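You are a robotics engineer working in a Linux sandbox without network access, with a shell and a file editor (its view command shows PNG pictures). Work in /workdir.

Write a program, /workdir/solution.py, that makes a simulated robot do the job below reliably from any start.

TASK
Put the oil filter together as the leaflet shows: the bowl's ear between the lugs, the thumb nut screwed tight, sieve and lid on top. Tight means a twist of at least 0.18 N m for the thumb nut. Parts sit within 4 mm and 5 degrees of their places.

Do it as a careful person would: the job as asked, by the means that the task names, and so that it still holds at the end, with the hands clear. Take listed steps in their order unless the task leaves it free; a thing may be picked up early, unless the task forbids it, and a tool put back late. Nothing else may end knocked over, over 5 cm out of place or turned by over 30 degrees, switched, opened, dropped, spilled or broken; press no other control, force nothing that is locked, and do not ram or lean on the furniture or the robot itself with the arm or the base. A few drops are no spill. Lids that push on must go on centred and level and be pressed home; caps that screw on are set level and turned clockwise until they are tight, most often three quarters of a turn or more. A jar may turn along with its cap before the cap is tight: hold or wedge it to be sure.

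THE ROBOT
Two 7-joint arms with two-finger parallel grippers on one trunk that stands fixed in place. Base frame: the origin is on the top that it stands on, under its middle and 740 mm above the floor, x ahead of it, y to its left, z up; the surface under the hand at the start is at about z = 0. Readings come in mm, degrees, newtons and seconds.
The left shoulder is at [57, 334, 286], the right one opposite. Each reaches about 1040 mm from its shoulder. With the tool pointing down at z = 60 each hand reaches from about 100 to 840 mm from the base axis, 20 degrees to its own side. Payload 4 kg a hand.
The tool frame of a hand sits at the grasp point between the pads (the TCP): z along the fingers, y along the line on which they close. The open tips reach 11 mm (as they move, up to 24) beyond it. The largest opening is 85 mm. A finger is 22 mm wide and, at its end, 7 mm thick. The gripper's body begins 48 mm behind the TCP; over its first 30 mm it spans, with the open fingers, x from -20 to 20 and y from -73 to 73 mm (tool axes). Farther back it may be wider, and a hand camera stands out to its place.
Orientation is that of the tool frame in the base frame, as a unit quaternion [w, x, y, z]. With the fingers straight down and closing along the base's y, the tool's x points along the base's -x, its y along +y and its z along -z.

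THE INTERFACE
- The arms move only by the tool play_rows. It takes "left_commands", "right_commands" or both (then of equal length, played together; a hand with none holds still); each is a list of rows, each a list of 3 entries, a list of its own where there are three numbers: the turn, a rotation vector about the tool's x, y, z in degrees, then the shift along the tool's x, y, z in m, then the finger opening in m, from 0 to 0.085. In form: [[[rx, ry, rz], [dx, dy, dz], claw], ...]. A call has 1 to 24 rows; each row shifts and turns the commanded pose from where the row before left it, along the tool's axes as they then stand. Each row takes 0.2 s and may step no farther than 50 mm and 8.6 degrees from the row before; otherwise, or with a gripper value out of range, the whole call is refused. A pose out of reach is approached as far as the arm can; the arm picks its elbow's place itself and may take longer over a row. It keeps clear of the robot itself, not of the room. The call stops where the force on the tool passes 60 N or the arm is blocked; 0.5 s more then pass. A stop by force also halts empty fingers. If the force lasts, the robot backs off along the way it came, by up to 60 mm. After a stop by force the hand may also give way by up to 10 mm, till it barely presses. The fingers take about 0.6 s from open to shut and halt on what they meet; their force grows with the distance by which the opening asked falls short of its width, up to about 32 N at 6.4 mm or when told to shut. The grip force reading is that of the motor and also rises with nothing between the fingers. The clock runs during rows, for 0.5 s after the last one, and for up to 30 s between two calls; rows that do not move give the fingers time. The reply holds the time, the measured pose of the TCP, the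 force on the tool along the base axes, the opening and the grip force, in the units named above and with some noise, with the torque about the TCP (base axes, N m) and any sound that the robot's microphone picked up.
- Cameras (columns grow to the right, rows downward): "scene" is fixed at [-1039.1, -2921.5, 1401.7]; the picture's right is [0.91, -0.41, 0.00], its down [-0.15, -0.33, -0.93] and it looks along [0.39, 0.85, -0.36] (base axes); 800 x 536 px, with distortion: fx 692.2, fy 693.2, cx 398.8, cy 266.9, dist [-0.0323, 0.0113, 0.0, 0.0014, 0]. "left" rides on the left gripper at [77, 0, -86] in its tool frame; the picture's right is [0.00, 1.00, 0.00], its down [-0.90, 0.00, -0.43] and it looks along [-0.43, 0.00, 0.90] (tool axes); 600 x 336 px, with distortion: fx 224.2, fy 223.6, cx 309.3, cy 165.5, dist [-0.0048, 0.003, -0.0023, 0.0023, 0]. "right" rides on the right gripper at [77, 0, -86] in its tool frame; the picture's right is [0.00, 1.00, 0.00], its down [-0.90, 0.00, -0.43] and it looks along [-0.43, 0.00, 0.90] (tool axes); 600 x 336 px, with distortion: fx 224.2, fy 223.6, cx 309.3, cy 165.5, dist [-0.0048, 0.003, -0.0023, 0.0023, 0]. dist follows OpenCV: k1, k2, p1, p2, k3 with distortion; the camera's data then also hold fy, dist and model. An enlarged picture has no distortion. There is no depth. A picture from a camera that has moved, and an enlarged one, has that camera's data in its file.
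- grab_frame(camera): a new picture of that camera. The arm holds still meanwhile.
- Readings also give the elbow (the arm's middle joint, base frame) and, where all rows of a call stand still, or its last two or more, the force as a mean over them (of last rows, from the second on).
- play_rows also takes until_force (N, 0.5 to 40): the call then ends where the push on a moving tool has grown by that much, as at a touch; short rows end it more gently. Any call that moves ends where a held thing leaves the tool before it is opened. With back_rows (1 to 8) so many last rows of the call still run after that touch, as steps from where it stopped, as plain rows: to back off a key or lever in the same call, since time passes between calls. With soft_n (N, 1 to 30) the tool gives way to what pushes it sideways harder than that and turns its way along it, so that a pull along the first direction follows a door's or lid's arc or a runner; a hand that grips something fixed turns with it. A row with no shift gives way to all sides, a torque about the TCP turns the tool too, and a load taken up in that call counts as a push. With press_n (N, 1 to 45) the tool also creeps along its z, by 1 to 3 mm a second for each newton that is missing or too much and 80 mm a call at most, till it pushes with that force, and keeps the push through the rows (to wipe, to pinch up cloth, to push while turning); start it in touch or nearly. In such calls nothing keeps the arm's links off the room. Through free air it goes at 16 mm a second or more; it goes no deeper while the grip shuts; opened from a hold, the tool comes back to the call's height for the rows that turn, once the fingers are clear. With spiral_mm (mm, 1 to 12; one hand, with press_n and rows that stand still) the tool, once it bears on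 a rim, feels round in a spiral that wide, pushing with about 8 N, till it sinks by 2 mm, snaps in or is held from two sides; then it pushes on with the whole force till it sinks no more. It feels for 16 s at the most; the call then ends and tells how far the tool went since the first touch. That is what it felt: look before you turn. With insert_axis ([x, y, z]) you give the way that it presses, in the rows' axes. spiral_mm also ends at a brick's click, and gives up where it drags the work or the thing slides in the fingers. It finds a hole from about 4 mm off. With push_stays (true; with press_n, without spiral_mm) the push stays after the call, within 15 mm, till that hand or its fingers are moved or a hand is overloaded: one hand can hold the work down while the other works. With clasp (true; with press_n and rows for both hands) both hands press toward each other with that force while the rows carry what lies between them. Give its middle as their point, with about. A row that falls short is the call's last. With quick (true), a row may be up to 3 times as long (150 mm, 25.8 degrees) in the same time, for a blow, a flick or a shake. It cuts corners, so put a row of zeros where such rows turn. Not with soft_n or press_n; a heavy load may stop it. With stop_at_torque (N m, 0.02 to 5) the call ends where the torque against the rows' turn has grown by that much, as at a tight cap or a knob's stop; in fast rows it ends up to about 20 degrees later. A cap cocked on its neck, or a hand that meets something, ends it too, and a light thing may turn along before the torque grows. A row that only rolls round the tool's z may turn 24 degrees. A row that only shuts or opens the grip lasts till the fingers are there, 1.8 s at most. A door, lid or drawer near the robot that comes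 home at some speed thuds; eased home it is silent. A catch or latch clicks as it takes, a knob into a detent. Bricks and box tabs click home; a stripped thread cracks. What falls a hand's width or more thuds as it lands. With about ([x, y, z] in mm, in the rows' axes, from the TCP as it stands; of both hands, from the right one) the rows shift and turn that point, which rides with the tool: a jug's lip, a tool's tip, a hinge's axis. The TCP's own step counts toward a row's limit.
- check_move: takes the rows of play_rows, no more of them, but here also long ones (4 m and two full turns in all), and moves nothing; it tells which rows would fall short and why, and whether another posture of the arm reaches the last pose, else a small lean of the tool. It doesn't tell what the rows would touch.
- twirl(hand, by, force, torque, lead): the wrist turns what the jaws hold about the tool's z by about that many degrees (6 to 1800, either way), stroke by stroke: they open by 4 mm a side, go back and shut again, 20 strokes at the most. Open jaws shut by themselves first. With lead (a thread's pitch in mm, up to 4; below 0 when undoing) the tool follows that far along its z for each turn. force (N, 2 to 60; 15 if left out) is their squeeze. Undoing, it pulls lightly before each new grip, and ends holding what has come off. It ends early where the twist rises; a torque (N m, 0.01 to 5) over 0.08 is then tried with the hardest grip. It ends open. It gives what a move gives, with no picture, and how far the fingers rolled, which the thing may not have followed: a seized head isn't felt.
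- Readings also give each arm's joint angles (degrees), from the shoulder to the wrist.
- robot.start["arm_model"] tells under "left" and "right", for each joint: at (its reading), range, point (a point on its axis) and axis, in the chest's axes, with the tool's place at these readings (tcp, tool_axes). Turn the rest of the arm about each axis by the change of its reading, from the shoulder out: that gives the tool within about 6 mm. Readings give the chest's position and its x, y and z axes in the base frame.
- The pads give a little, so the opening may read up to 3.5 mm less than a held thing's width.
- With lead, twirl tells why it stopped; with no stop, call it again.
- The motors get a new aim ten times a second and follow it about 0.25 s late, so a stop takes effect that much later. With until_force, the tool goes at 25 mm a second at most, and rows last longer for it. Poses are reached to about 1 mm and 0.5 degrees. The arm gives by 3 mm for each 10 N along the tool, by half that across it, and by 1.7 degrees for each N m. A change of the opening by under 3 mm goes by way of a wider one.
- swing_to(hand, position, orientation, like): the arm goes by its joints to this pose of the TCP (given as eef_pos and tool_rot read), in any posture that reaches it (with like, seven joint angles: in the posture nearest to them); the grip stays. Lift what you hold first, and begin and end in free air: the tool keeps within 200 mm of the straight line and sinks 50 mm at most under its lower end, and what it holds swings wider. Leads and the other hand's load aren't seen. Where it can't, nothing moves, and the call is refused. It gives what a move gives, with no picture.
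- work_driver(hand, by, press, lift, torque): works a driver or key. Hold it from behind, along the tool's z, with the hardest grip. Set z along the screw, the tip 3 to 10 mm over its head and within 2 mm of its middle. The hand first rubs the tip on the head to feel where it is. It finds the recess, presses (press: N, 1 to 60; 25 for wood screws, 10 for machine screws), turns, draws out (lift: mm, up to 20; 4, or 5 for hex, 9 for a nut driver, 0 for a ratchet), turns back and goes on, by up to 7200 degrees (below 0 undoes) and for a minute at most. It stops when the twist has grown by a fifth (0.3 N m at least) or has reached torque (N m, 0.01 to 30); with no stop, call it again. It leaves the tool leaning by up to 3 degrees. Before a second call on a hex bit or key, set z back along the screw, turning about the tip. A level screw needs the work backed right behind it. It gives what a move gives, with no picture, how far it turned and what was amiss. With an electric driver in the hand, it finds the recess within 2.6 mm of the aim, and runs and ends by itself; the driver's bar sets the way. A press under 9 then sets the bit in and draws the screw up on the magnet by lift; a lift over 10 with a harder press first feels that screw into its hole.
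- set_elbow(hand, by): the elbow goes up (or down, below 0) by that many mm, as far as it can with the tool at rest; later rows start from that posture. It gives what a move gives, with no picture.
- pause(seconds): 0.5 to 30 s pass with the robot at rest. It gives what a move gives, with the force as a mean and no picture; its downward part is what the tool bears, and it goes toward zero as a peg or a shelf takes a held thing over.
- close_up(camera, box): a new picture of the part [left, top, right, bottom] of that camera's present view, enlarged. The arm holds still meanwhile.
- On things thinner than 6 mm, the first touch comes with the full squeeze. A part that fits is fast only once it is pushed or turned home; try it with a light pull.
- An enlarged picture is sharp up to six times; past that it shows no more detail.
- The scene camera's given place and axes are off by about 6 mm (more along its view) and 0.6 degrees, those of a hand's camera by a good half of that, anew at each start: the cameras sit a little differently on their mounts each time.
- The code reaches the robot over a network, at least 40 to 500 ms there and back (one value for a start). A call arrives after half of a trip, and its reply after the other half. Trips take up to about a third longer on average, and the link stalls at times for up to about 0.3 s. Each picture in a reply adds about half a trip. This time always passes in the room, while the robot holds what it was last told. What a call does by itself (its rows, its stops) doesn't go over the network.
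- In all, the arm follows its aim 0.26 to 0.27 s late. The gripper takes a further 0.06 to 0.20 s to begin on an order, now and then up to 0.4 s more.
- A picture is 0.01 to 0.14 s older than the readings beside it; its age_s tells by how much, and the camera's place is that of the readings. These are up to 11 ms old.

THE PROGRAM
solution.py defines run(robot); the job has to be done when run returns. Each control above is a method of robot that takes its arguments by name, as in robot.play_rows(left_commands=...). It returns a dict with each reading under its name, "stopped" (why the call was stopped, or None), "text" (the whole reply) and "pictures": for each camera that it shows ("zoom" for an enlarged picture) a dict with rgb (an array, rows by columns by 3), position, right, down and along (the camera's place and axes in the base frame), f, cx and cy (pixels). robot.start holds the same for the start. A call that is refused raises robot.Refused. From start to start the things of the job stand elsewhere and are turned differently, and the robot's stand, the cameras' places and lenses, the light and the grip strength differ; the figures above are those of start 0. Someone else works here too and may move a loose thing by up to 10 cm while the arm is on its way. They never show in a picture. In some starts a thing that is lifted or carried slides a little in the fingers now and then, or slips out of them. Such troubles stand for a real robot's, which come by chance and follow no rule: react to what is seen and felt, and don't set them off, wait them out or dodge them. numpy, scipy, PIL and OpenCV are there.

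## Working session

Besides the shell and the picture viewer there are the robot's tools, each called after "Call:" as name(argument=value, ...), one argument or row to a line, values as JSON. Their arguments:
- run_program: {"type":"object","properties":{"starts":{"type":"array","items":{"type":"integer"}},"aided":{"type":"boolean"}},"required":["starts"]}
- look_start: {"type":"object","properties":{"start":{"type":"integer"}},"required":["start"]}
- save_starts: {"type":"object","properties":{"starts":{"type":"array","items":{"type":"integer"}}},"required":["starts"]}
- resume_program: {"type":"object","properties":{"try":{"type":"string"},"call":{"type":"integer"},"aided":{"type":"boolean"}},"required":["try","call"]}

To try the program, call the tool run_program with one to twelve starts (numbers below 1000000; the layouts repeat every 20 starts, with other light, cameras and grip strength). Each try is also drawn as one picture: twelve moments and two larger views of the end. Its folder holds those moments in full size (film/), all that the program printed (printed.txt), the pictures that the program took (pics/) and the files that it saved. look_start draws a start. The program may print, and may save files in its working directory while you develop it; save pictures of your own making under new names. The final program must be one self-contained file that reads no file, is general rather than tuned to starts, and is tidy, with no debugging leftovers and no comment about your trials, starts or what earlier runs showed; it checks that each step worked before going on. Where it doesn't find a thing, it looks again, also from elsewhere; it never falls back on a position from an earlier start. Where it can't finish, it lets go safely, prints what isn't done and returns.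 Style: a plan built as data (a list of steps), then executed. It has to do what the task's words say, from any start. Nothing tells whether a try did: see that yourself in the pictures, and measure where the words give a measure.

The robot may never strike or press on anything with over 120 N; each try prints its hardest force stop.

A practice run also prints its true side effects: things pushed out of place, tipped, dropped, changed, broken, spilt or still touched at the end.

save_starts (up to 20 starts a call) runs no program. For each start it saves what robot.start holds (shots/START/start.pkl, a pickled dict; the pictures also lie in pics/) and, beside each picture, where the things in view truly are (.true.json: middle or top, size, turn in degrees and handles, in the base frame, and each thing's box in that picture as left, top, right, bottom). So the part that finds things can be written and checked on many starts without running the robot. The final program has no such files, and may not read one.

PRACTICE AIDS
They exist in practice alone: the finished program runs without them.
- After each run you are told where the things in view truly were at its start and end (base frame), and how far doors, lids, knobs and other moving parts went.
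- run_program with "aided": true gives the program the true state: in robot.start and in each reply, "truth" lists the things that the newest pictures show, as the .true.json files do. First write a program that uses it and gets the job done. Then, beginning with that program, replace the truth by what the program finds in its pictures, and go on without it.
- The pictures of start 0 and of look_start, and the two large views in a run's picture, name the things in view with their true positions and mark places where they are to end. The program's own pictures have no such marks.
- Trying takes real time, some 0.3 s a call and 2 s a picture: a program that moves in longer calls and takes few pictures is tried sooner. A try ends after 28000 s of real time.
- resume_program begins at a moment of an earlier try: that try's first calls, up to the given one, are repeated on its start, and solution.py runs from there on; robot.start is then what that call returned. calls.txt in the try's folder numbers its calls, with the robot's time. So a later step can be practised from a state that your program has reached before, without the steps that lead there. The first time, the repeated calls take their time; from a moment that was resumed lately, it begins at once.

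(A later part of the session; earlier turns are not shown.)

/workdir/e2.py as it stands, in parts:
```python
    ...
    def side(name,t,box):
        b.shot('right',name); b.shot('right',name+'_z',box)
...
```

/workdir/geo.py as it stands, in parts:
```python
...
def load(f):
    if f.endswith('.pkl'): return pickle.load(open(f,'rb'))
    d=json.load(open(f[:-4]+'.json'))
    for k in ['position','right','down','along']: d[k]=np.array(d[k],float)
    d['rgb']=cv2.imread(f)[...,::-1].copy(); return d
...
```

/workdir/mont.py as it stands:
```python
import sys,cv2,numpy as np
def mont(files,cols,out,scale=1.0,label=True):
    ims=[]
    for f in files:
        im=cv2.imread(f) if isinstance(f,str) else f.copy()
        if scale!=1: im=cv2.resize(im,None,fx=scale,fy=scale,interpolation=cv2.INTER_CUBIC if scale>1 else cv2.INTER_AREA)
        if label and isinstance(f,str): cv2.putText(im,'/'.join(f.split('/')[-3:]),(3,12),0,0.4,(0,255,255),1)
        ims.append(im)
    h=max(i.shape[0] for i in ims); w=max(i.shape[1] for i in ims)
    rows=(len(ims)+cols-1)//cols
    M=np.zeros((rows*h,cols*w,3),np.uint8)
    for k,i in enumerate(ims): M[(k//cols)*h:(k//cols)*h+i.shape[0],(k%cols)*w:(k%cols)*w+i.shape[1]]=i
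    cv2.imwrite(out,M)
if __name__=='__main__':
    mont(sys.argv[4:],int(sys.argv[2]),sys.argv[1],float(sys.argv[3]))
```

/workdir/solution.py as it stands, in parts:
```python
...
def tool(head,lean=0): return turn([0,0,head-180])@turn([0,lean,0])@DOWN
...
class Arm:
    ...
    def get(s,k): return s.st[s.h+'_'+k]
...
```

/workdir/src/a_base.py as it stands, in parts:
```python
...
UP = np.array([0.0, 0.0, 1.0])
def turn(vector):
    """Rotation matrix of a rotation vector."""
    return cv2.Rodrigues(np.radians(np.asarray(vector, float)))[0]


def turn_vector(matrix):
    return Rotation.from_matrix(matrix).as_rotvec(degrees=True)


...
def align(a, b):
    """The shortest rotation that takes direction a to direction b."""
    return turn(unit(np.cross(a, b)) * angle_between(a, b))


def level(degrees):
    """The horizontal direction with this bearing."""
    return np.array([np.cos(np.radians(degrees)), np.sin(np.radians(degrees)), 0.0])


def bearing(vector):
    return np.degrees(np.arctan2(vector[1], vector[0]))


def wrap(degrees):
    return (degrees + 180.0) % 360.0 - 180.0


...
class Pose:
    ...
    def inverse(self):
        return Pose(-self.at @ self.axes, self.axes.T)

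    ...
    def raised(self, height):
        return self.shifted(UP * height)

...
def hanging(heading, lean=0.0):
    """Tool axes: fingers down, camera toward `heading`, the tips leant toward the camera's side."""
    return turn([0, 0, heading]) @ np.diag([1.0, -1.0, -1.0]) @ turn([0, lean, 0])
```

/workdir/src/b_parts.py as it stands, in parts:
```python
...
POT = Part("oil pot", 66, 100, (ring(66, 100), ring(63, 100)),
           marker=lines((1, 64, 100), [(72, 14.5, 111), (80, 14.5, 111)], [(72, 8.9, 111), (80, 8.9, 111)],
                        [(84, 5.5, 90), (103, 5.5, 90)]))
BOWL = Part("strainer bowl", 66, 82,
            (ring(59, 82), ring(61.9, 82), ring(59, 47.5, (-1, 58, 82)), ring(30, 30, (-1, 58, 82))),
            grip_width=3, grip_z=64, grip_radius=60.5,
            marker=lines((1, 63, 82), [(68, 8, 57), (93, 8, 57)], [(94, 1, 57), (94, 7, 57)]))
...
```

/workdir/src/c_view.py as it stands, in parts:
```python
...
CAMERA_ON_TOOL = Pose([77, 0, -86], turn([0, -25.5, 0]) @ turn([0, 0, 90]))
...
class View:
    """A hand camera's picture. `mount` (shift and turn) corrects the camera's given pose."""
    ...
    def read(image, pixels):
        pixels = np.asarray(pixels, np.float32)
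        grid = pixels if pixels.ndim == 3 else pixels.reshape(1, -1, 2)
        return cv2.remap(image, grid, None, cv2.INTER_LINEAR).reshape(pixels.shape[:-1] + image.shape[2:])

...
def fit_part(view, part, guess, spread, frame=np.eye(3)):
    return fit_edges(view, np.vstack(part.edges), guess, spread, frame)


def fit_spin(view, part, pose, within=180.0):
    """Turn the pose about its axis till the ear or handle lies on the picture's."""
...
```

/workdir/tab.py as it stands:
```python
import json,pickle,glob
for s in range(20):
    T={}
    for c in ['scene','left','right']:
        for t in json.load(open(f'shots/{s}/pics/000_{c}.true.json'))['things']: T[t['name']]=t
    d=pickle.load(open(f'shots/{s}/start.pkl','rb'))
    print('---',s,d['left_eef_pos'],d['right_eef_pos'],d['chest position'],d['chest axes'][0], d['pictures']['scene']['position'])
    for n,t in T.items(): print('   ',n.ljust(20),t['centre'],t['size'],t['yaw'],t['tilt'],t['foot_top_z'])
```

View /workdir/start0/pics/000_scene.png

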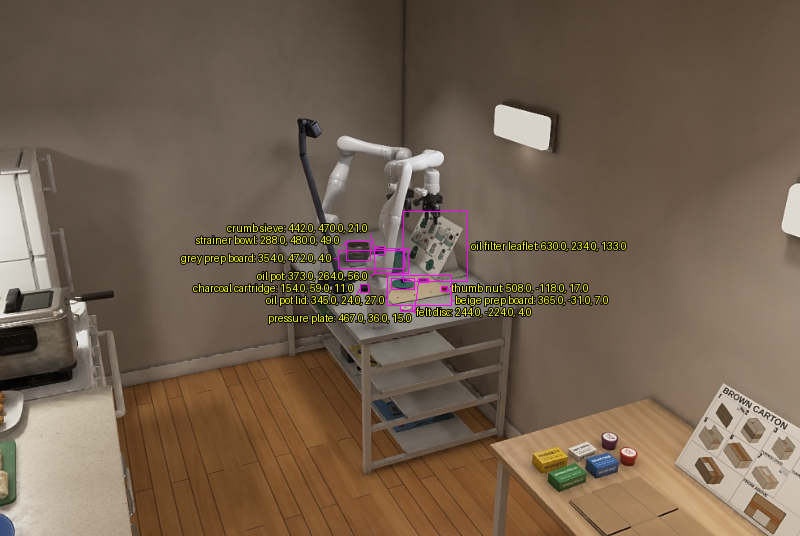

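```bash
cd /workdir && python3 tab.py | head -60; ls runs/*/ | head -150; cat t_cal.py e5.py
```

```text
--- 0 [464.8, 281.5, 302.3] [456.8, -52.3, 362.8] [-0.0, 0.0, 286.0] [1.0, 0.0004, 0.0] [-1039.1 -2921.5  1401.7]
    oil pot              [373.0, 264.0, 56.0] [209.0, 134.0, 112.0] 169.0 0 [0.0, 112.0]
    strainer bowl        [288.0, 480.0, 49.0] [161.0, 131.0, 82.0] 31.0 0 [8.0, 90.0]
    felt disc            [244.0, -224.0, 4.0] [57.0, 54.0, 8.0] -48.0 0 [0.0, 8.0]
    charcoal cartridge   [154.0, 59.0, 11.0] [55.0, 52.0, 22.0] -141.0 0 [0.0, 22.0]
    pressure plate       [467.0, 36.0, 15.0] [57.0, 54.0, 13.0] 74.0 0 [8.0, 21.0]
    crumb sieve          [442.0, 470.0, 21.0] [127.0, 124.0, 26.0] -91.0 0 [8.0, 34.0]
    oil pot lid          [345.0, 24.0, 27.0] [120.0, 120.0, 37.0] -90.0 0 [8.0, 45.0]
    thumb nut            [508.0, -118.0, 17.0] [32.0, 32.0, 18.0] -70.0 0 [8.0, 26.0]
    oil filter leaflet   [630.0, 234.0, 133.0] [420.0, 193.0, 265.0] -90.0 0 [0.0, 265.0]
    grey prep board      [354.0, 472.0, 4.0] [200.0, 320.0, 8.0] -91.0 0 [0.0, 8.0]
    beige prep board     [365.0, -31.0, 7.0] [260.0, 320.0, 14.0] -90.0 0 [0.0, 14.0]
--- 1 [459.6, 290.0, 306.6] [442.8, -124.3, 275.4] [0.0, -0.1, 285.6] [1.0, 0.0, 0.0] [-1560.1 -1340.3   975.9]
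    oil pot              [374.0, 230.0, 56.0] [209.0, 134.0, 112.0] 2.0 0 [0.0, 112.0]
    strainer bowl        [279.0, 484.0, 49.0] [161.0, 131.0, 82.0] 42.0 0 [8.0, 90.0]
    felt disc            [188.0, -111.0, 9.0] [57.0, 54.0, 8.0] -123.0 11 [-2.0, 20.0]
    charcoal cartridge   [434.0, -233.0, 11.0] [55.0, 52.0, 22.0] -123.0 0 [0.0, 22.0]
    pressure plate       [312.0, -219.0, 7.0] [57.0, 54.0, 13.0] 85.0 0 [0.0, 13.0]
    crumb sieve          [432.0, 504.0, 21.0] [127.0, 124.0, 26.0] -80.0 0 [8.0, 34.0]
    oil pot lid          [345.0, 24.0, 27.0] [120.0, 120.0, 37.0] -90.0 0 [8.0, 45.0]
    thumb nut            [514.0, -34.0, 17.0] [32.0, 32.0, 18.0] -116.0 0 [8.0, 26.0]
    oil filter leaflet   [630.0, 234.0, 133.0] [420.0, 193.0, 265.0] -90.0 0 [0.0, 265.0]
    beige prep board     [365.0, -31.0, 7.0] [260.0, 320.0, 14.0] -90.0 0 [0.0, 14.0]
    grey prep board      [345.0, 489.0, 4.0] [200.0, 320.0, 8.0] -80.0 0 [0.0, 8.0]
--- 2 [507.4, 368.5, 311.4] [368.3, -75.6, 376.5] [0.1, 0.1, 285.7] [1.0, 0.0, 0.0] [ -828.3 -1619.1  1163.7]
    oil pot              [252.0, 265.0, 56.0] [209.0, 134.0, 112.0] -169.0 0 [0.0, 112.0]
    strainer bowl        [272.0, 524.0, 49.0] [161.0, 131.0, 82.0] 26.0 0 [8.0, 90.0]
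    felt disc            [193.0, 8.0, 10.0] [57.0, 54.0, 8.0] 47.0 12 [-2.0, 22.0]
    charcoal cartridge   [256.0, -150.0, 19.0] [55.0, 52.0, 22.0] 116.0 0 [8.0, 30.0]
    pressure plate       [602.0, -122.0, 7.0] [57.0, 54.0, 13.0] -154.0 0 [0.0, 13.0]
    crumb sieve          [425.0, 501.0, 21.0] [127.0, 124.0, 26.0] -96.0 0 [8.0, 34.0]
    oil pot lid          [345.0, 24.0, 27.0] [120.0, 120.0, 37.0] -90.0 0 [8.0, 45.0]
    thumb nut            [501.0, -22.0, 17.0] [32.0, 32.0, 18.0] 152.0 0 [8.0, 26.0]
    oil filter leaflet   [630.0, 234.0, 133.0] [420.0, 193.0, 265.0] -90.0 0 [0.0, 265.0]
    beige prep board     [365.0, -31.0, 7.0] [260.0, 320.0, 14.0] -90.0 0 [0.0, 14.0]
    grey prep board      [338.0, 510.0, 4.0] [200.0, 320.0, 8.0] -96.0 0 [0.0, 8.0]
--- 3 [432.7, 155.5, 283.0] [407.4, -213.3, 359.3] [0.0, -0.1, 285.8] [1.0, 0.0004, 0.0] [ -832.9 -2116.8   325.4]
    oil pot              [401.0, 135.0, 56.0] [209.0, 134.0, 112.0] -131.0 0 [0.0, 112.0]
    strainer bowl        [253.0, 415.0, 49.0] [161.0, 131.0, 82.0] 96.0 0 [8.0, 90.0]
    felt disc            [233.0, -236.0, 12.0] [57.0, 54.0, 8.0] -48.0 0 [8.0, 16.0]
    charcoal cartridge   [478.0, -312.0, 11.0] [55.0, 52.0, 22.0] -134.0 0 [0.0, 22.0]
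    pressure plate       [446.0, -179.0, 15.0] [57.0, 54.0, 13.0] -177.0 0 [8.0, 21.0]
    crumb sieve          [430.0, 398.0, 21.0] [127.0, 124.0, 26.0] -94.0 0 [8.0, 34.0]
    oil pot lid          [345.0, -76.0, 27.0] [120.0, 120.0, 37.0] -90.0 0 [8.0, 45.0]
    thumb nut            [516.0, -156.0, 17.0] [32.0, 32.0, 18.0] 162.0 0 [8.0, 26.0]
    oil filter leaflet   [633.0, 147.0, 133.0] [420.0, 193.0, 265.0] -90.0 0 [0.0, 265.0]
    beige prep board     [365.0, -131.0, 7.0] [260.0, 320.0, 14.0] -90.0 0 [0.0, 14.0]
    grey prep board      [342.0, 405.0, 4.0] [200.0, 320.0, 8.0] -94.0 0 [0.0, 8.0]
--- 4 [346.6, 301.9, 370.0] [375.1, -25.3, 369.1] [0.0, -0.1, 285.8] [1.0, 0.0, 0.0] [-94.9  23.7 804. ]
    oil pot              [332.0, 263.0, 56.0] [209.0, 134.0, 112.0] -173.0 0 [0.0, 112.0]
    strainer bowl        [289.0, 538.0, 49.0] [161.0, 131.0, 82.0] 26.0 0 [8.0, 90.0]
    felt disc            [228.0, 97.0, 12.0] [57.0, 54.0, 8.0] -88.0 0 [8.0, 16.0]
    charcoal cartridge   [270.0, -246.0, 11.0] [55.0, 52.0, 22.0] 84.0 0 [0.0, 22.0]
    pressure plate       [485.0, -186.0, 11.0] [57.0, 54.0, 13.0] 24.0 9 [-1.0, 23.0]
    crumb sieve          [442.0, 514.0, 21.0] [127.0, 124.0, 26.0] -96.0 0 [8.0, 34.0]
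    oil pot lid          [345.0, 24.0, 27.0] [120.0, 120.0, 37.0] -90.0 0 [8.0, 45.0]
    thumb nut            [490.0, -51.0, 17.0] [32.0, 32.0, 18.0] 33.0 0 [8.0, 26.0]
    beige prep board     [365.0, -31.0, 7.0] [260.0, 320.0, 14.0] -90.0 0 [0.0, 14.0]
    oil filter leaflet   [630.0, 234.0, 133.0] [420.0, 193.0, 265.0] -90.0 0 [0.0, 265.0]
    grey prep board      [354.0, 524.0, 4.0] [200.0, 320.0, 8.0] -96.0 0 [0.0, 8.0]
runs/002_start0/:
bowl.pkl
bowl.png
bowl_s.pkl
bowl_s.png
bowl_z.pkl
bowl_z.png
calls.txt
cart.pkl
cart.png
felt.pkl
felt.png
film
film.png
leaf.pkl
leaf.png
leaf_a.pkl
leaf_a.png
leaf_all.pkl
leaf_all.png
leaf_b.pkl
leaf_b.png
leaf_c.pkl
leaf_c.png
leaf_d.pkl
leaf_d.png
lid.pkl
lid.png
nut.pkl
nut.png
pics
plate.pkl
plate.png
pot.pkl
pot.png
pot_z.pkl
pot_z.png
printed.txt
sieve.pkl
sieve.png
sieve_z.pkl
sieve_z.png
solution.py

runs/003_start0/:
bowl_held.pkl
bowl_held.png
bowl_pre.pkl
bowl_pre.png
bowlside.pkl
bowlside.png
bowlside_z.pkl
bowlside_z.png
calls.txt
film
film.png
lidside.pkl
lidside.png
lidside_z.pkl
lidside_z.png
mast.pkl
mast.png
pics
potside.pkl
potside.png
potside_z.pkl
potside_z.png
printed.txt
sieve_held.pkl
sieve_held.png
sieveside.pkl
sieveside.png
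sieveside_z.pkl
sieveside_z.png
solution.py

runs/004_start0/:
cal0.pkl
cal0.png
cal0_z.pkl
cal0_z.png
cal1.pkl
cal1.png
cal10.pkl
cal10.png
cal10_z.pkl
cal10_z.png
cal11.pkl
cal11.png
cal11_z.pkl
cal11_z.png
cal1_z.pkl
cal1_z.png
cal2.pkl
cal2.png
cal2_z.pkl
cal2_z.png
cal3.pkl
cal3.png
cal3_z.pkl
cal3_z.png
cal4.pkl
cal4.png
cal4_z.pkl
cal4_z.png
cal5.pkl
cal5.png
cal5_z.pkl
cal5_z.png
cal6.pkl
cal6.png
cal6_z.pkl
cal6_z.png
cal7.pkl
cal7.png
cal7_z.pkl
cal7_z.png
cal8.pkl
cal8.png
cal8_z.pkl
cal8_z.png
cal9.pkl
cal9.png
cal9_z.pkl
cal9_z.png
calls.txt
film
film.png
pics
printed.txt
solution.py

runs/005_start0/:
calls.txt
felt0.pkl
felt1.pkl
felt2.pkl
film
film.png
nut0.pkl
nut1.pkl
nut2.pkl
pics
plate0.pkl
plate1.pkl
plate2.pkl
printed.txt
solution.py

runs/006_start0/:
exec(open('src/a_base.py').read()); exec(open('src/b_view.py').read())
import pickle,time
def ringpts(c,ax,r,z,n=120):
    a=np.linspace(0,2*np.pi,n,endpoint=False); F=align(UP,ax)
    rad=np.stack([np.cos(a),np.sin(a),0*a],1)@F.T
    return c+ax*z+r*rad,rad
def edges(v,c,ax,r,z,reach):
    P,rad=ringpts(c,ax,r,z); uv=v.project(P); t=np.roll(uv,-1,0)-np.roll(uv,1,0); t/=np.linalg.norm(t,axis=1)[:,None]
    nrm=np.stack([-t[:,1],t[:,0]],1); nrm*=np.sign(np.sum(nrm*(v.project(P+rad)-uv),1))[:,None]
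    s=np.arange(-reach-1,reach+1.01,0.25)
    im=cv2.GaussianBlur(v.lab,(0,0),0.7)
    prof=sum(v.read(im,uv[:,None]+s[None,:,None]*nrm[:,None]+k*t[:,None]) for k in (-1,0,1))/3
    g=(prof[:,4:]-prof[:,:-4])
    g=np.maximum(g[...,1]*2+np.maximum(g[...,0],0),0); s=s[2:-2]
    i=g[:,1:-1].argmax(1)+1; k=np.arange(len(i))
    a,b,cc=g[k,i-1],g[k,i],g[k,i+1]
    off=s[i]+0.25*np.clip(0.5*(a-cc)/np.minimum(a-2*b+cc,-1e-6),-1,1)
    return uv+off[:,None]*nrm,nrm,b>3
for ks,c0,r0 in ((range(6),[345,24,18.],60),(range(6,12),[388,264,100.],66)):
    V=[View(pickle.load(open(f'runs/004_start0/cal{k}_z.pkl','rb'))) for k in ks]
    x=np.r_[c0,r0,np.zeros(6)]
    for reach in (14,8,4,2,2):
        for v in V: v.remount(x[4:])
        E=[edges(v,x[:3],UP,x[3],0,reach) for v in V]
        def res(x,sep=False):
            o=[]
            for v,(q,n,ok) in zip(V,E):
                v.remount(x[4:]); o.append(np.sum((v.project(ringpts(x[:3],UP,x[3],0)[0])-q)*n,1)[ok])
            return o if sep else np.concatenate(o)
        s=least_squares(res,x,loss='cauchy',f_scale=0.3 if reach<5 else 1.5); x=s.x
    print(x.round(2),[ (round(float(np.median(np.abs(r))),2),len(r)) for r in res(x,True)])
    print(np.sqrt(np.diag(np.linalg.inv(s.jac.T@s.jac))).round(3)*0.3)
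def run(robot):
    st=dict(robot.start); L=Arm(robot,'left',st); R=Arm(robot,'right',st)
    L.elbow()
    c=np.array([385.05,262.33,100]); lug=c+heading(169)*85
    L.look(lug,170,100,0); L.shot('lug0',lug,45)
    L.look(lug,170,80,35); L.shot('lug1',lug,45)
    L.look(lug,170,-100,35); L.shot('lug2',lug,45)
    L.look(lug,170,-10,35); L.shot('lug3',lug,45)
    L.go([400,400,330],tool(0))
    L.look([420,400,0],450,0,0); L.shot('overL')
    L.look([630,234,100],450,-120,35); L.shot('overL2')
    L.go([400,330,300],tool(-90))
    R.go([400,-150,330],tool(90))
    R.look([300,-100,0],450,60,0); R.shot('overR')
    R.look([40,0,80],330,0,30); R.shot('mast',[40,0,80],130)
    R.go([400,-150,330],tool(0))
    L.go([400,330,260],tool(90))
    R.look([400,330,310],330,-90,90)
    for g in (85,64,40,10):
        L.grip(g); p=R.shot(f'hand{g}',[400,330,310],110); p['L']=L.pose(); pickle.dump(p,open(f'hand{g}.pkl','wb'))
    L.go([400,330,260],tool(0))
    p=R.shot(f'handside',[400,330,350],150); p['L']=L.pose(); pickle.dump(p,open(f'handside.pkl','wb'))Traceback (most recent call last):
  File "/workdir/tab.py", line 8, in <module>
    for n,t in T.items(): print('   ',n.ljust(20),t['centre'],t['size'],t['yaw'],t['tilt'],t['foot_top_z'])
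                          ~~~~~^^^^^^^^^^^^^^^^^^^^^^^^^^^^^^^^^^^^^^^^^^^^^^^^^^^^^^^^^^^^^^^^^^^^^^^^^^^^
BrokenPipeError: [Errno 32] Broken pipe
```

```bash
cd /workdir && python3 mont.py v/a.png 2 1 runs/002_start0/leaf_all.png runs/002_start0/pot_z.png runs/002_start0/bowl_z.png runs/002_start0/sieve_z.png runs/003_start0/bowl_held.png runs/003_start0/sieve_held.png runs/003_start0/lidside_z.png runs/003_start0/sieveside_z.png; ls runs/007_start0 runs/006_start0; cat runs/007_start0/calls.txt | head -20
```

```text
runs/006_start0:
bowl0.pkl
bowl1.pkl
bowl2.pkl
calls.txt
cart0.pkl
cart1.pkl
cart2.pkl
felt0.pkl
felt1.pkl
felt2.pkl
film
film.png
lid0.pkl
lid1.pkl
lid2.pkl
nut0.pkl
nut1.pkl
nut2.pkl
pics
pot0.pkl
pot1.pkl
pot2.pkl
printed.txt
sieve0.pkl
sieve1.pkl
sieve2.pkl
solution.py
step00.pkl
step01.pkl
step02.pkl
step03.pkl
step04.pkl
step05.pkl
step06.pkl
step07.pkl
step08.pkl
step09.pkl
step10.pkl
step11.pkl
step12.pkl
step13.pkl
step14.pkl
step15.pkl
step16.pkl
step17.pkl
step18.pkl
step19.pkl

runs/007_start0:
calls.txt
film
film.png
hand10.pkl
hand40.pkl
hand64.pkl
hand85.pkl
handside.pkl
lug0.pkl
lug1.pkl
lug2.pkl
lug3.pkl
mast.pkl
overL.pkl
overL2.pkl
overR.pkl
pics
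printed.txt
solution.py
1 2.4 s set_elbow
2 8.2 s play_rows
3 11.8 s play_rows
4 12.0 s close_up
5 14.5 s play_rows
6 14.8 s close_up
7 20.3 s play_rows
8 20.5 s close_up
9 23.9 s play_rows
10 24.1 s close_up
11 26.1 s play_rows
12 27.9 s play_rows
13 28.1 s grab_frame
14 32.4 s play_rows
15 32.6 s grab_frame
16 35.2 s play_rows
17 38.3 s play_rows
18 40.1 s play_rows
19 40.4 s grab_frame
20 43.4 s play_rows
```

View /workdir/v/a.png

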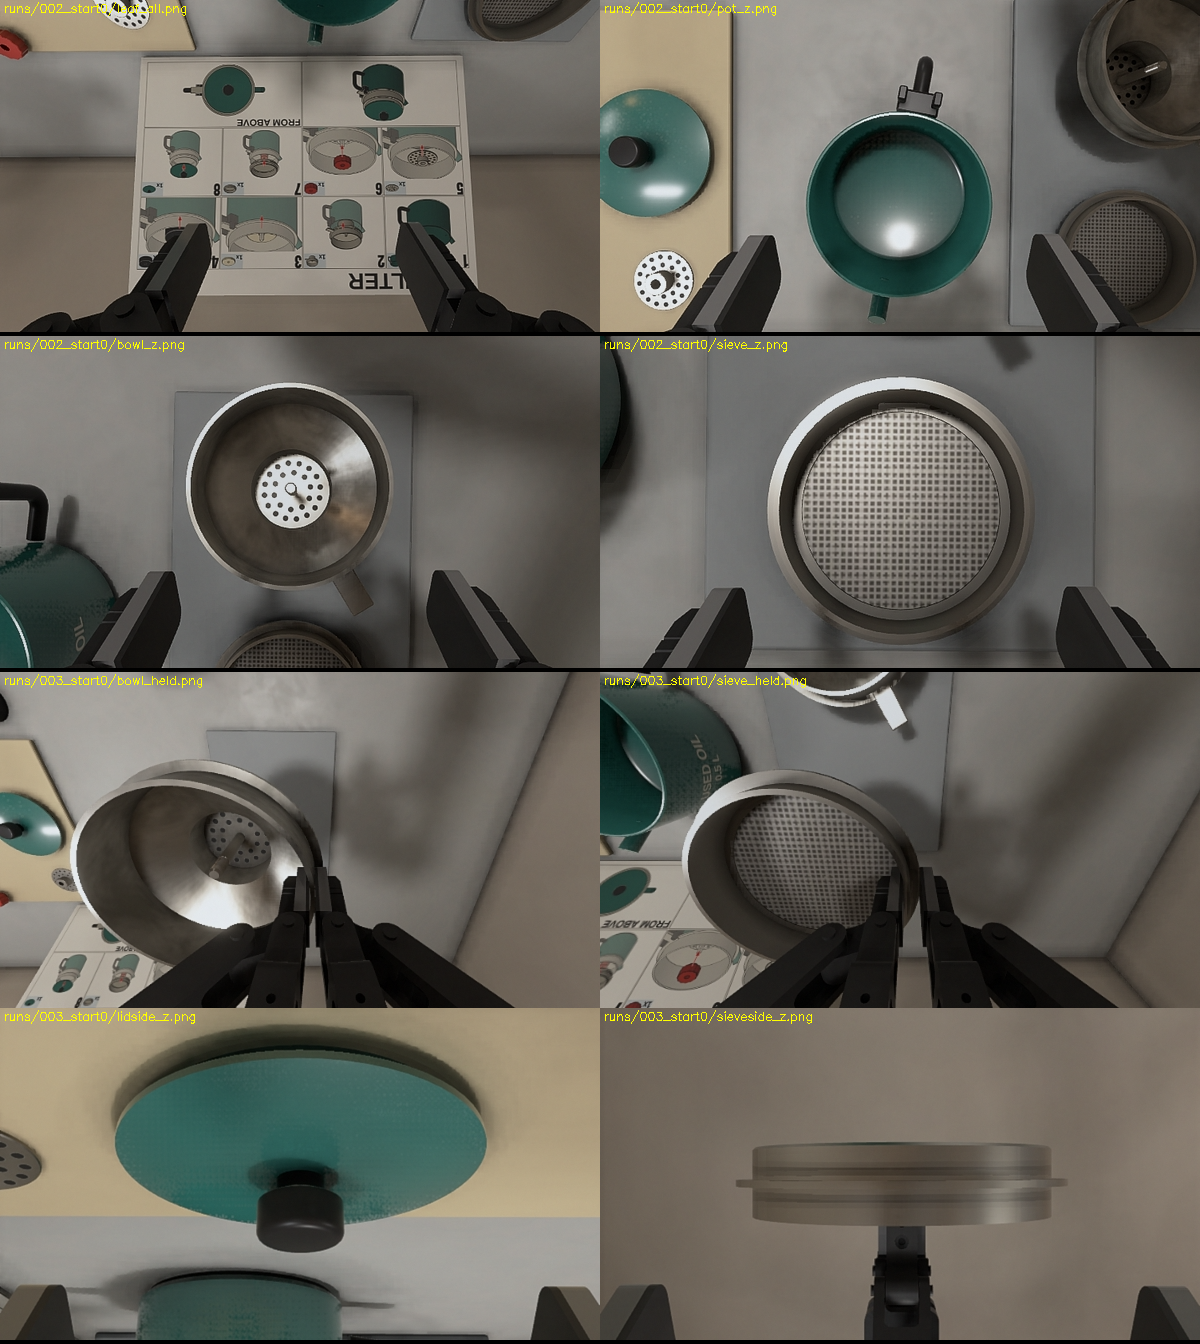

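```bash
cd /workdir && python3 - <<'E'
import pickle
for s in range(20):
    d=pickle.load(open(f'shots/{s}/start.pkl','rb'))
    print(s,d['left_eef_pos'],d['left_joint angles'],d['right_eef_pos'],d['right_joint angles'])
print(d.keys())
print(d['arm_model']['left'])
E
cat > src/d_arm.py <<'E'
# ---------------------------------------------------------------------- arms

UPPER_ARM, FOREARM, HAND = 420.9, 314.3, 309.5


class Arm:
    """One arm with its gripper and camera. `aim` follows the pose that the rows have commanded."""

    def __init__(self, robot, side, readings):
        self.robot, self.side, self.readings = robot, side, readings
        self.sign = 1 if side == "left" else -1
        self.shoulder = np.array([60.0, 330.0 * self.sign, 286.0])
        self.mount = np.zeros(6)
        self.opening = 85.0
        self.aim = self.pose

    def reading(self, name):
        return np.array(self.readings[f"{self.side}_{name}"], float)

    @property
    def pose(self):
        return Pose(self.reading("eef_pos"), Rotation.from_quat(np.roll(self.reading("tool_rot"), -1)).as_matrix())

    @property
    def width(self):
        return float(self.reading("width"))

    def call(self, name, **arguments):
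        reply = getattr(self.robot, name)(**arguments)
        self.readings.update(reply)
        return reply

    def roll(self, pose):
        """The camera's heading, counted from the direction in which the arm reaches out."""
        upright = align(pose.axis, -UP) @ pose.axes
        return wrap(bearing(upright[:, 0]) - bearing(pose.at - self.shoulder))

    def path(self, goal, step):
        """Poses from the aim to the goal, on which the wrist never rolls through its stop."""
        def lean(pose):
            return turn_vector(align(-UP, pose.axis))

        last_joint = -self.sign * self.reading("joint angles")[6]
        rolls = last_joint + wrap(self.roll(self.aim) - last_joint), self.roll(goal)

        def between(share):
            at = self.aim.at + share * (goal.at - self.aim.at)
            heading = bearing(at - self.shoulder) + rolls[0] + share * (rolls[1] - rolls[0])
            return Pose(at, turn(lean(self.aim) + share * (lean(goal) - lean(self.aim))) @ hanging(heading))

        count = max(1, int(np.ceil(np.linalg.norm(goal.at - self.aim.at) / step)))
        while True:
            poses = [between(share) for share in np.linspace(0, 1, count + 1)]
            widest = max(np.linalg.norm(turn_vector(a.axes.T @ b.axes)) for a, b in zip(poses, poses[1:]))
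            if widest < 8.4:
                return poses[1:]
            count = int(count * widest / 8.2) + 1

    def play(self, poses, **options):
        """Go through the poses; returns why it stopped short, or None."""
        for first in range(0, len(poses), 24):
            rows = []
            for pose in poses[first:first + 24]:
                change, self.aim = self.aim.inverse() @ pose, pose
                rows.append([turn_vector(change.axes).tolist(), (change.at / 1000).tolist(), self.opening / 1000])
            reply = self.call("play_rows", **{f"{self.side}_commands": rows}, **options)
            miss = self.aim.inverse() @ self.pose
            if reply["stopped"] or np.linalg.norm(miss.at) > 6 or np.linalg.norm(turn_vector(miss.axes)) > 3:
                self.aim = self.pose
                return reply["stopped"] or "fell short"
        return None

    def move(self, goal, step=45.0, **options):
        return self.play(self.path(goal, step), **options)

    def grip(self, opening):
        self.opening = float(np.clip(opening, 0, 85))
        self.play([self.aim])
        return self.width

    def look(self, point=None, radius=0.0):
        """A picture, enlarged round a point if one is given."""
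        if point is None:
            return View(self.call("grab_frame", camera=self.side)["pictures"][self.side], self.mount, self.width)
        lens = self.robot.start["pictures"][self.side]
        size = np.array(lens["rgb"].shape[1::-1], float)
        local = (self.pose @ CAMERA_ON_TOOL).local(point)
        middle = np.array([lens["cx"], lens["cy"]]) + lens["f"] * local[:2] / local[2]
        half = size / 2 * np.clip(lens["f"] * radius * np.linalg.norm(local) / local[2] ** 2 / (size[1] / 2), 1 / 5, 1)
        middle = np.clip(middle, half, size - half)
        box = np.round(np.r_[middle - half, middle + half]).astype(int).tolist()
        return View(self.call("close_up", camera=self.side, box=box)["pictures"]["zoom"], self.mount, self.width)


E
cat > src/x_dbg.py <<'E'
import pickle
MR=np.array([-0.02,0.35,-4.22,0.16,-0.19,-0.84]); ML=np.array([-1.2,-2.13,0.76,0.21,0.04,0.17])
def show(f): return f'{f.pose.at.round(2)} tilt {f.pose.tilt:.1f} spin {f.pose.spin:.2f} sup {f.support:.2f} seen {f.seen:.2f}'
_call=Arm.call; _N=[0]
def call(self,name,**k):
    r=_call(self,name,**k); _N[0]+=1
    if r.get('pictures'):
        for key,p in r['pictures'].items():
            p=dict(p); p['width']=self.width; p['mount']=self.mount.copy(); p['truth']=r.get('truth'); p['side']=self.side
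            pickle.dump(p,open(f'p{_N[0]:03d}.pkl','wb'))
    print(f'  #{_N[0]} {self.side[0]} {name} t={r["t"]} pos',self.reading('eef_pos'),'w',self.width,'F',self.reading('wrist_force'),'T',self.reading('wrist_torque'),'J7',self.reading('joint angles')[6],'' if not r['stopped'] else 'STOP '+r['stopped'])
    if name=='twirl' or 'press_n' in k or 'sound' in r['text'] or 'heard' in r['text']: print('     ',r['text'][:600].split('left_eef_pos')[0].replace('\n',' | '), {a:b for a,b in r.items() if 'sound' in a or 'heard' in a})
    return r
Arm.call=call
def truth(arm,*names):
    for t in arm.readings.get('truth') or []:
        if not names or any(n in t['name'] for n in names): print('      TRUE',t['name'],t['centre'],t['yaw'],t['tilt'],t['foot_top_z'])
E
cat > e6.py <<'E'
def run(robot):
    st=dict(robot.start); L=Arm(robot,'left',st); R=Arm(robot,'right',st); L.mount=ML; R.mount=MR
    L.call('set_elbow',hand='left',by=300)
    R.move(Pose([330,-450,380],hanging(0)))
    pot=Pose([385.05,262.33,0],turn([0,0,169.2])); bowl=Pose([276.9,473.2,8],turn([0,0,31]))
    phi=-30  # grip place on the rim, from the ear
    for phi,sd in ((-20,-90),):
        g=Pose(level(phi)*60.5+UP*(64+24.2),hanging(phi+sd))
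        print(L.roll(bowl@g),L.roll(pot@g))
    L.opening=30
    L.move((bowl@g).raised(120)); L.move((bowl@g).raised(35))
    v=L.look(); f=fit_part(v,BOWL,bowl,[2,2,2,2,2,0]); s=fit_spin(v,BOWL,f.pose); print(show(f),show(s))
    L.move(bowl@g,until_force=6); L.grip(0); L.move(L.aim.raised(125))
    v=L.look(); f=fit_part(v,BOWL,v.tool@g.inverse(),[2,2,2,3,3,0]); s=fit_spin(v,BOWL,f.pose); print(show(f),show(s))
    held=v.tool.inverse()@s.pose; print('held vs plan',(g@held).at,turn_vector((g@held).axes))
    seat=pot.raised(45)
    L.move((seat@held.inverse()).raised(85))
    v=L.look(); f=fit_part(v,POT,pot,[2,2,0,0,0,0]); s=fit_spin(v,POT,f.pose); print('pot',show(f),show(s)); truth(L)
    L.move((seat@held.inverse()).raised(18),step=15)
    v=L.look(); f=fit_part(v,POT,pot,[2,2,0,0,0,0]); s=fit_spin(v,POT,f.pose); print('pot',show(f),show(s))
    f=fit_part(v,BOWL,v.tool@held,[2,2,2,3,3,0]); s=fit_spin(v,BOWL,f.pose); print(show(f),show(s))
    L.move((seat@held.inverse()).raised(-4),step=4,until_force=5)
    print('bowl at',(L.pose@held).at)
    L.grip(20); L.move(L.aim.raised(70)); 
    v=L.look(); f=fit_part(v,BOWL,seat,[2,2,2,3,3,0]); s=fit_spin(v,BOWL,f.pose); print(show(f),show(s)); truth(L)
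E
cat > mk.sh <<'E'
#!/bin/bash
cd /workdir; cat src/a_base.py src/b_parts.py src/c_view.py src/d_arm.py src/x_dbg.py "$@" > solution.py
E
chmod +x mk.sh; rm src/b_view.py; ./mk.sh e6.py; python3 -c "
exec(open('solution.py').read())
print(hanging(0,10)[:,2]); print(CAMERA_ON_TOOL.axes)"
```

```text
0 [464.8, 281.5, 302.3] [-39.9, 32.7, -76.9, 89.2, 32.0, 83.6, 141.5] [456.8, -52.3, 362.8] [37.2, 23.7, 4.0, 66.1, -1.6, 90.2, 146.5]
1 [459.6, 290.0, 306.6] [-40.0, 27.4, -69.7, 89.7, 25.9, 81.0, 148.4] [442.8, -124.3, 275.4] [3.3, 22.9, -36.0, 88.5, 13.9, 73.1, 138.8]
2 [507.4, 368.5, 311.4] [19.8, 21.3, 36.8, 82.8, -12.9, 80.0, -162.6] [368.3, -75.6, 376.5] [33.0, 12.0, -8.2, 80.2, 1.7, 87.8, 139.0]
3 [432.7, 155.5, 283.0] [-4.8, 20.4, -41.1, 91.7, 13.8, 73.2, 141.3] [407.4, -213.3, 359.3] [-23.1, 12.6, -51.8, 87.7, 9.9, 84.5, 151.0]
4 [346.6, 301.9, 370.0] [81.0, -12.8, 61.8, 99.7, 11.3, 86.5, 159.5] [375.1, -25.3, 369.1] [44.0, 17.1, 0.2, 74.6, -0.1, 88.3, 136.2]
5 [410.1, 207.8, 297.8] [-31.8, 23.1, -71.2, 96.1, 22.4, 77.1, 136.8] [429.5, -164.1, 368.3] [-3.0, 15.9, -36.9, 80.0, 9.5, 87.3, 146.6]
6 [470.6, 271.3, 305.7] [-37.3, 32.9, -75.6, 87.4, 31.9, 84.4, 140.9] [421.1, -185.3, 315.2] [-20.7, 19.9, -58.3, 90.8, 17.2, 78.8, 140.6]
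7 [367.5, 81.5, 334.3] [24.4, 12.8, -18.4, 87.6, 4.1, 80.3, 137.0] [413.6, -201.4, 364.7] [-27.3, 17.8, -64.3, 85.1, 16.0, 87.0, 143.3]
8 [504.5, 362.1, 334.3] [20.6, 20.3, 36.8, 79.9, -12.0, 83.7, -164.2] [375.7, -21.8, 367.5] [43.9, 17.5, -0.4, 74.3, 0.1, 88.1, 135.8]
9 [402.7, 484.7, 282.7] [1.2, 11.5, 31.4, 99.7, -6.3, 70.6, -148.2] [376.1, 9.4, 368.5] [48.1, 20.7, 1.9, 69.5, -0.7, 89.8, 133.7]
10 [419.7, 400.0, 362.0] [25.8, 8.1, 43.7, 89.5, -5.6, 84.6, -161.9] [372.3, -54.0, 359.9] [41.0, 14.2, -0.4, 80.2, 0.1, 85.6, 138.7]
11 [443.3, 122.2, 287.4] [7.0, 21.5, -30.7, 86.7, 11.2, 74.8, 141.1] [450.6, -304.1, 290.0] [-46.8, 39.3, -88.8, 93.7, 39.4, 86.3, 135.4]
12 [364.1, 93.8, 357.7] [24.3, 10.8, -16.6, 85.7, 3.1, 84.0, 139.1] [378.5, -261.4, 346.8] [121.0, -30.1, 74.6, 98.7, 29.0, 90.1, 131.4]
13 [447.9, 103.5, 307.2] [9.0, 22.8, -31.7, 81.4, 12.0, 79.1, 138.9] [458.7, -291.5, 273.6] [-42.8, 35.4, -79.4, 94.4, 35.3, 80.2, 139.0]
14 [425.7, 173.9, 326.7] [-5.5, 15.8, -37.7, 87.9, 9.7, 79.6, 147.0] [417.6, -192.5, 369.9] [-27.8, 21.9, -71.4, 83.0, 20.7, 89.7, 137.7]
15 [436.6, 144.2, 273.9] [-1.2, 21.4, -38.4, 91.4, 13.8, 72.0, 140.4] [435.4, -147.8, 286.6] [-1.7, 20.3, -38.2, 90.2, 12.9, 73.9, 141.6]
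16 [394.5, 236.5, 362.5] [-26.5, 8.5, -48.7, 90.2, 6.4, 84.2, 157.5] [374.5, -34.8, 286.8] [38.6, 18.2, -6.0, 88.4, 2.0, 73.4, 135.1]
17 [407.4, 213.0, 318.9] [-32.5, 19.7, -68.8, 93.7, 18.7, 79.4, 141.3] [431.9, -157.3, 348.4] [-6.6, 18.3, -44.0, 82.2, 12.7, 84.5, 142.9]
18 [436.3, 145.7, 284.7] [5.4, 18.9, -28.2, 90.3, 9.2, 73.1, 145.0] [411.7, -204.6, 363.9] [-31.8, 20.9, -72.9, 85.6, 19.9, 88.1, 139.4]
19 [415.4, 197.0, 329.4] [-11.2, 13.3, -39.9, 90.5, 8.7, 79.3, 150.5] [430.9, -160.5, 361.3] [-9.6, 18.5, -48.1, 80.6, 13.7, 86.8, 142.2]
dict_keys(['stopped', 'text', 't', 'left_eef_pos', 'left_tool_rot', 'left_wrist_force', 'left_wrist_torque', 'left_width', 'left_gripper_force', 'left_joint angles', 'left_elbow', 'right_eef_pos', 'right_tool_rot', 'right_wrist_force', 'right_wrist_torque', 'right_width', 'right_gripper_force', 'right_joint angles', 'right_elbow', 'chest position', 'chest axes', 'pictures', 'arm_model'])
{'at': [-11.2, 13.31, -39.86, 90.52, 8.65, 79.3, 150.46], 'range': [[-175.0, 175.0], [-126.0, 126.0], [-175.0, 175.0], [2.0, 145.0], [-175.0, 175.0], [-117.0, 117.0], [-175.0, 175.0]], 'point': [[60.0, 330.0, -128.3], [59.0, 335.3, 0.0], [105.2, 350.9, 204.8], [149.8, 354.8, 410.4], [325.1, 248.3, 372.7], [415.6, 196.9, 353.0], [415.6, 196.8, 185.6]], 'axis': [[0.0, 0.0, -1.0], [-0.1943, 0.981, 0.0], [0.2259, 0.0447, 0.9731], [0.4627, 0.8742, -0.1476], [0.8552, -0.4839, -0.1856], [0.4925, 0.8703, 0.0002], [0.0002, 0.0002, -1.0]], 'slides': [False, False, False, False, False, False, False], 'tcp': [415.6, 196.8, 43.5], 'tool_axes': [[-1.0, -0.0005, -0.0002], [-0.0005, 1.0, 0.0002], [0.0002, 0.0002, -1.0]]}
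[ 0.17364818  0.         -0.98480775]
[[ 5.52674090e-17 -9.02585284e-01 -4.30511097e-01]
 [ 1.00000000e+00  6.12323400e-17  0.00000000e+00]
 [ 2.63612018e-17 -4.30511097e-01  9.02585284e-01]]
```

Call:
run_program(
  starts=[0],
  aided=true,
)

```text
start 0: the program crashed; ended at 15 s after 6 calls; force stops 0; side effects: none; picture: runs/008_start0/film.png
truly, at the start (base frame, mm): oil pot middle [373.0, 264.0, 56.0], turned 169.0 degrees; strainer bowl middle [288.0, 480.0, 49.0], turned 31.0 degrees; felt disc middle [244.0, -224.0, 4.0], turned -48.0 degrees; charcoal cartridge middle [154.0, 59.0, 11.0], turned -141.0 degrees; pressure plate middle [467.0, 36.0, 15.0], turned 74.0 degrees; crumb sieve middle [442.0, 470.0, 21.0], turned -91.0 degrees; oil pot lid middle [345.0, 24.0, 27.0], turned -90.0 degrees; thumb nut middle [508.0, -118.0, 17.0], turned -70.0 degrees; oil filter leaflet middle [630.0, 234.0, 133.0], turned -90.0 degrees; grey prep board middle [354.0, 472.0, 4.0], turned -91.0 degrees; beige prep board middle [365.0, -31.0, 7.0], turned -90.0 degrees
truly, at the end (base frame, mm): oil pot middle [373.0, 264.0, 56.0], turned 169.0 degrees; strainer bowl middle [288.0, 480.0, 49.0], turned 31.0 degrees; felt disc middle [244.0, -224.0, 4.0], turned -48.0 degrees; charcoal cartridge middle [154.0, 59.0, 11.0], turned -141.0 degrees; pressure plate middle [467.0, 36.0, 15.0], turned 74.0 degrees; crumb sieve middle [442.0, 470.0, 21.0], turned -91.0 degrees; oil pot lid middle [345.0, 24.0, 27.0], turned -90.0 degrees; thumb nut middle [508.0, -118.0, 17.0], turned -70.0 degrees; grey prep board middle [354.0, 472.0, 4.0], turned -91.0 degrees; oil filter leaflet middle [630.0, 234.0, 133.0], turned -90.0 degrees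; green prep board middle [230.0, 549.0, -293.0], turned -90.0 degrees
  #1 l set_elbow t=2.4 pos [464.9 281.3 302.4] w 85.1 F [ 0.6 -0.3  0.2] T [ 0.01 -0.02 -0.03] J7 163.6 
  #2 r play_rows t=8.3 pos [ 334.7 -434.9  378.4] w 85.1 F [ 0.  -0.9 -0.1] T [ 0.03  0.04 -0.02] J7 26.7 
  #3 r play_rows t=9.3 pos [ 330.4 -450.3  378.8] w 85.1 F [-0.5 -0.4 -0.4] T [ 0.05  0.03 -0.03] J7 21.9 
-108.25236488577357 66.85242860403059
  #4 l play_rows t=13.2 pos [335.6 484.8 216.4] w 30.0 F [ 0.7 -0.4  0.5] T [-0.03 -0.02 -0.01] J7 107.5 
  #5 l play_rows t=14.3 pos [335.2 485.9 130.5] w 30.0 F [-0.4 -0.1  0.5] T [ 0.   -0.01  0.01] J7 105.6 
Traceback (most recent call last):
  File "solution.py", line 483, in run
    v=L.look(); f=fit_part(v,BOWL,bowl,[2,2,2,2,2,0]); s=fit_spin(v,BOWL,f.pose); print(show(f),show(s))
  File "solution.py", line 444, in look
    return View(self.call("grab_frame", camera=self.side)["pictures"][self.side], self.mount, self.width)
                ~~~~~~~~~^^^^^^^^^^^^^^^^^^^^^^^^^^^^^^^^
  File "solution.py", line 465, in call
    print(f'  #{_N[0]} {self.side[0]} {name} t={r["t"]} pos',self.reading('eef_pos'),'w',self.width,'F',self.reading('wrist_force'),'T',self.reading('wrist_torque'),'J7',self.reading('joint angles')[6],'' if not r['stopped'] else 'STOP '+r['stopped'])
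                                                ~^^^^^
KeyError: 't'
```

```bash
cd /workdir && python3 - <<'E'
s=open('src/x_dbg.py').read()
s=s.replace("""    print(f'  #{_N[0]} {self.side[0]} {name} t={r["t"]}""","""        print(f'  #{_N[0]} {self.side[0]} picture'); return r
    print(f'  #{_N[0]} {self.side[0]} {name} t={r["t"]}""")
open('src/x_dbg.py','w').write(s)
E
./mk.sh e6.py
```

```text
(no output)
```

Call:
run_program(
  starts=[0],
  aided=true,
)

```text
start 0: the program ran to its end; ended at 38 s after 18 calls; force stops 0; side effects: none; picture: runs/009_start0/film.png
truly, at the start (base frame, mm): oil pot middle [373.0, 264.0, 56.0], turned 169.0 degrees; strainer bowl middle [288.0, 480.0, 49.0], turned 31.0 degrees; felt disc middle [244.0, -224.0, 4.0], turned -48.0 degrees; charcoal cartridge middle [154.0, 59.0, 11.0], turned -141.0 degrees; pressure plate middle [467.0, 36.0, 15.0], turned 74.0 degrees; crumb sieve middle [442.0, 470.0, 21.0], turned -91.0 degrees; oil pot lid middle [345.0, 24.0, 27.0], turned -90.0 degrees; thumb nut middle [508.0, -118.0, 17.0], turned -70.0 degrees; oil filter leaflet middle [630.0, 234.0, 133.0], turned -90.0 degrees; grey prep board middle [354.0, 472.0, 4.0], turned -91.0 degrees; beige prep board middle [365.0, -31.0, 7.0], turned -90.0 degrees
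truly, at the end (base frame, mm): oil pot middle [373.0, 264.0, 56.0], turned 169.0 degrees; strainer bowl middle [372.0, 258.0, 85.0], turned -165.0 degrees; felt disc middle [244.0, -224.0, 4.0], turned -48.0 degrees; charcoal cartridge middle [154.0, 59.0, 11.0], turned -141.0 degrees; pressure plate middle [467.0, 36.0, 15.0], turned 74.0 degrees; oil pot lid middle [345.0, 24.0, 27.0], turned -90.0 degrees; thumb nut middle [508.0, -118.0, 17.0], turned -70.0 degrees; grey prep board middle [354.0, 472.0, 4.0], turned -91.0 degrees; oil filter leaflet middle [630.0, 234.0, 133.0], turned -90.0 degrees; beige prep board middle [365.0, -31.0, 7.0], turned -90.0 degrees
    TRUE oil pot [373.0, 264.0, 56.0] 169.0 0 [0.0, 112.0]
      TRUE strainer bowl [372.0, 258.0, 171.0] -165.0 0 [129.0, 212.0]
      TRUE felt disc [244.0, -224.0, 4.0] -48.0 0 [0.0, 8.0]
      TRUE charcoal cartridge [154.0, 59.0, 11.0] -141.0 0 [0.0, 22.0]
      TRUE pressure plate [467.0, 36.0, 15.0] 74.0 0 [8.0, 21.0]
      TRUE crumb sieve [442.0, 470.0, 21.0] -91.0 0 [8.0, 34.0]
      TRUE oil pot lid [345.0, 24.0, 27.0] -90.0 0 [8.0, 45.0]
      TRUE thumb nut [508.0, -118.0, 17.0] -70.0 0 [8.0, 26.0]
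      TRUE grey prep board [354.0, 472.0, 4.0] -91.0 0 [0.0, 8.0]
      TRUE oil filter leaflet [630.0, 234.0, 133.0] -90.0 0 [0.0, 265.0]
      TRUE beige prep board [365.0, -31.0, 7.0] -90.0 0 [0.0, 14.0]
  #13 l play_rows t=30.8 pos [326.  265.7 150.8] w 3.7 F [ 0.3 -1.2 -1.3] T [0.   0.11 0.02] J7 -104.2 
  #14 l picture
pot [392.29 255.03   0.  ] tilt 0.0 spin 169.20 sup 0.36 seen 0.67 [392.29 255.03   0.  ] tilt 0.0 spin 158.71 sup 0.26 seen 0.92
[386.28 261.82  63.11] tilt 0.1 spin 169.36 sup 0.86 seen 0.57 [386.28 261.82  63.11] tilt 0.1 spin 52.38 sup 0.22 seen 0.97
  #15 l play_rows t=35.1 pos [325.6 265.6 132.4] w 3.7 F [-0.3 -0.5 -1.1] T [-0.02  0.1  -0.03] J7 -105.9 STOP stopped in row 6 (left hand): the force on the tool changed by as much as was asked; the commanded pose now lies on the row's line, as far along as the tool got
bowl at [385.3626515  261.52175941  44.68501991]
  #16 l play_rows t=36.3 pos [325.9 265.6 132.5] w 20.1 F [ 2.4 -0.4  0.1] T [-0.01 -0.07  0.03] J7 -105.9 
  #17 l play_rows t=37.5 pos [324.9 266.8 202.8] w 20.1 F [-0.9  0.8  0.8] T [0.02 0.01 0.02] J7 -100.2 
  #18 l picture
[385.51 261.95  43.83] tilt 0.1 spin 169.20 sup 0.97 seen 0.80 [385.51 261.95  43.83] tilt 0.1 spin -163.45 sup 0.87 seen 0.71
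      TRUE oil pot [373.0, 264.0, 56.0] 169.0 0 [0.0, 112.0]
      TRUE strainer bowl [372.0, 258.0, 85.0] -165.0 0 [44.0, 126.0]
      TRUE felt disc [244.0, -224.0, 4.0] -48.0 0 [0.0, 8.0]
      TRUE charcoal cartridge [154.0, 59.0, 11.0] -141.0 0 [0.0, 22.0]
      TRUE pressure plate [467.0, 36.0, 15.0] 74.0 0 [8.0, 21.0]
      TRUE crumb sieve [442.0, 470.0, 21.0] -91.0 0 [8.0, 34.0]
      TRUE oil pot lid [345.0, 24.0, 27.0] -90.0 0 [8.0, 45.0]
      TRUE thumb nut [508.0, -118.0, 17.0] -70.0 0 [8.0, 26.0]
      TRUE grey prep board [354.0, 472.0, 4.0] -91.0 0 [0.0, 8.0]
      TRUE oil filter leaflet [630.0, 234.0, 133.0] -90.0 0 [0.0, 265.0]
      TRUE beige prep board [365.0, -31.0, 7.0] -90.0 0 [0.0, 14.0]
```

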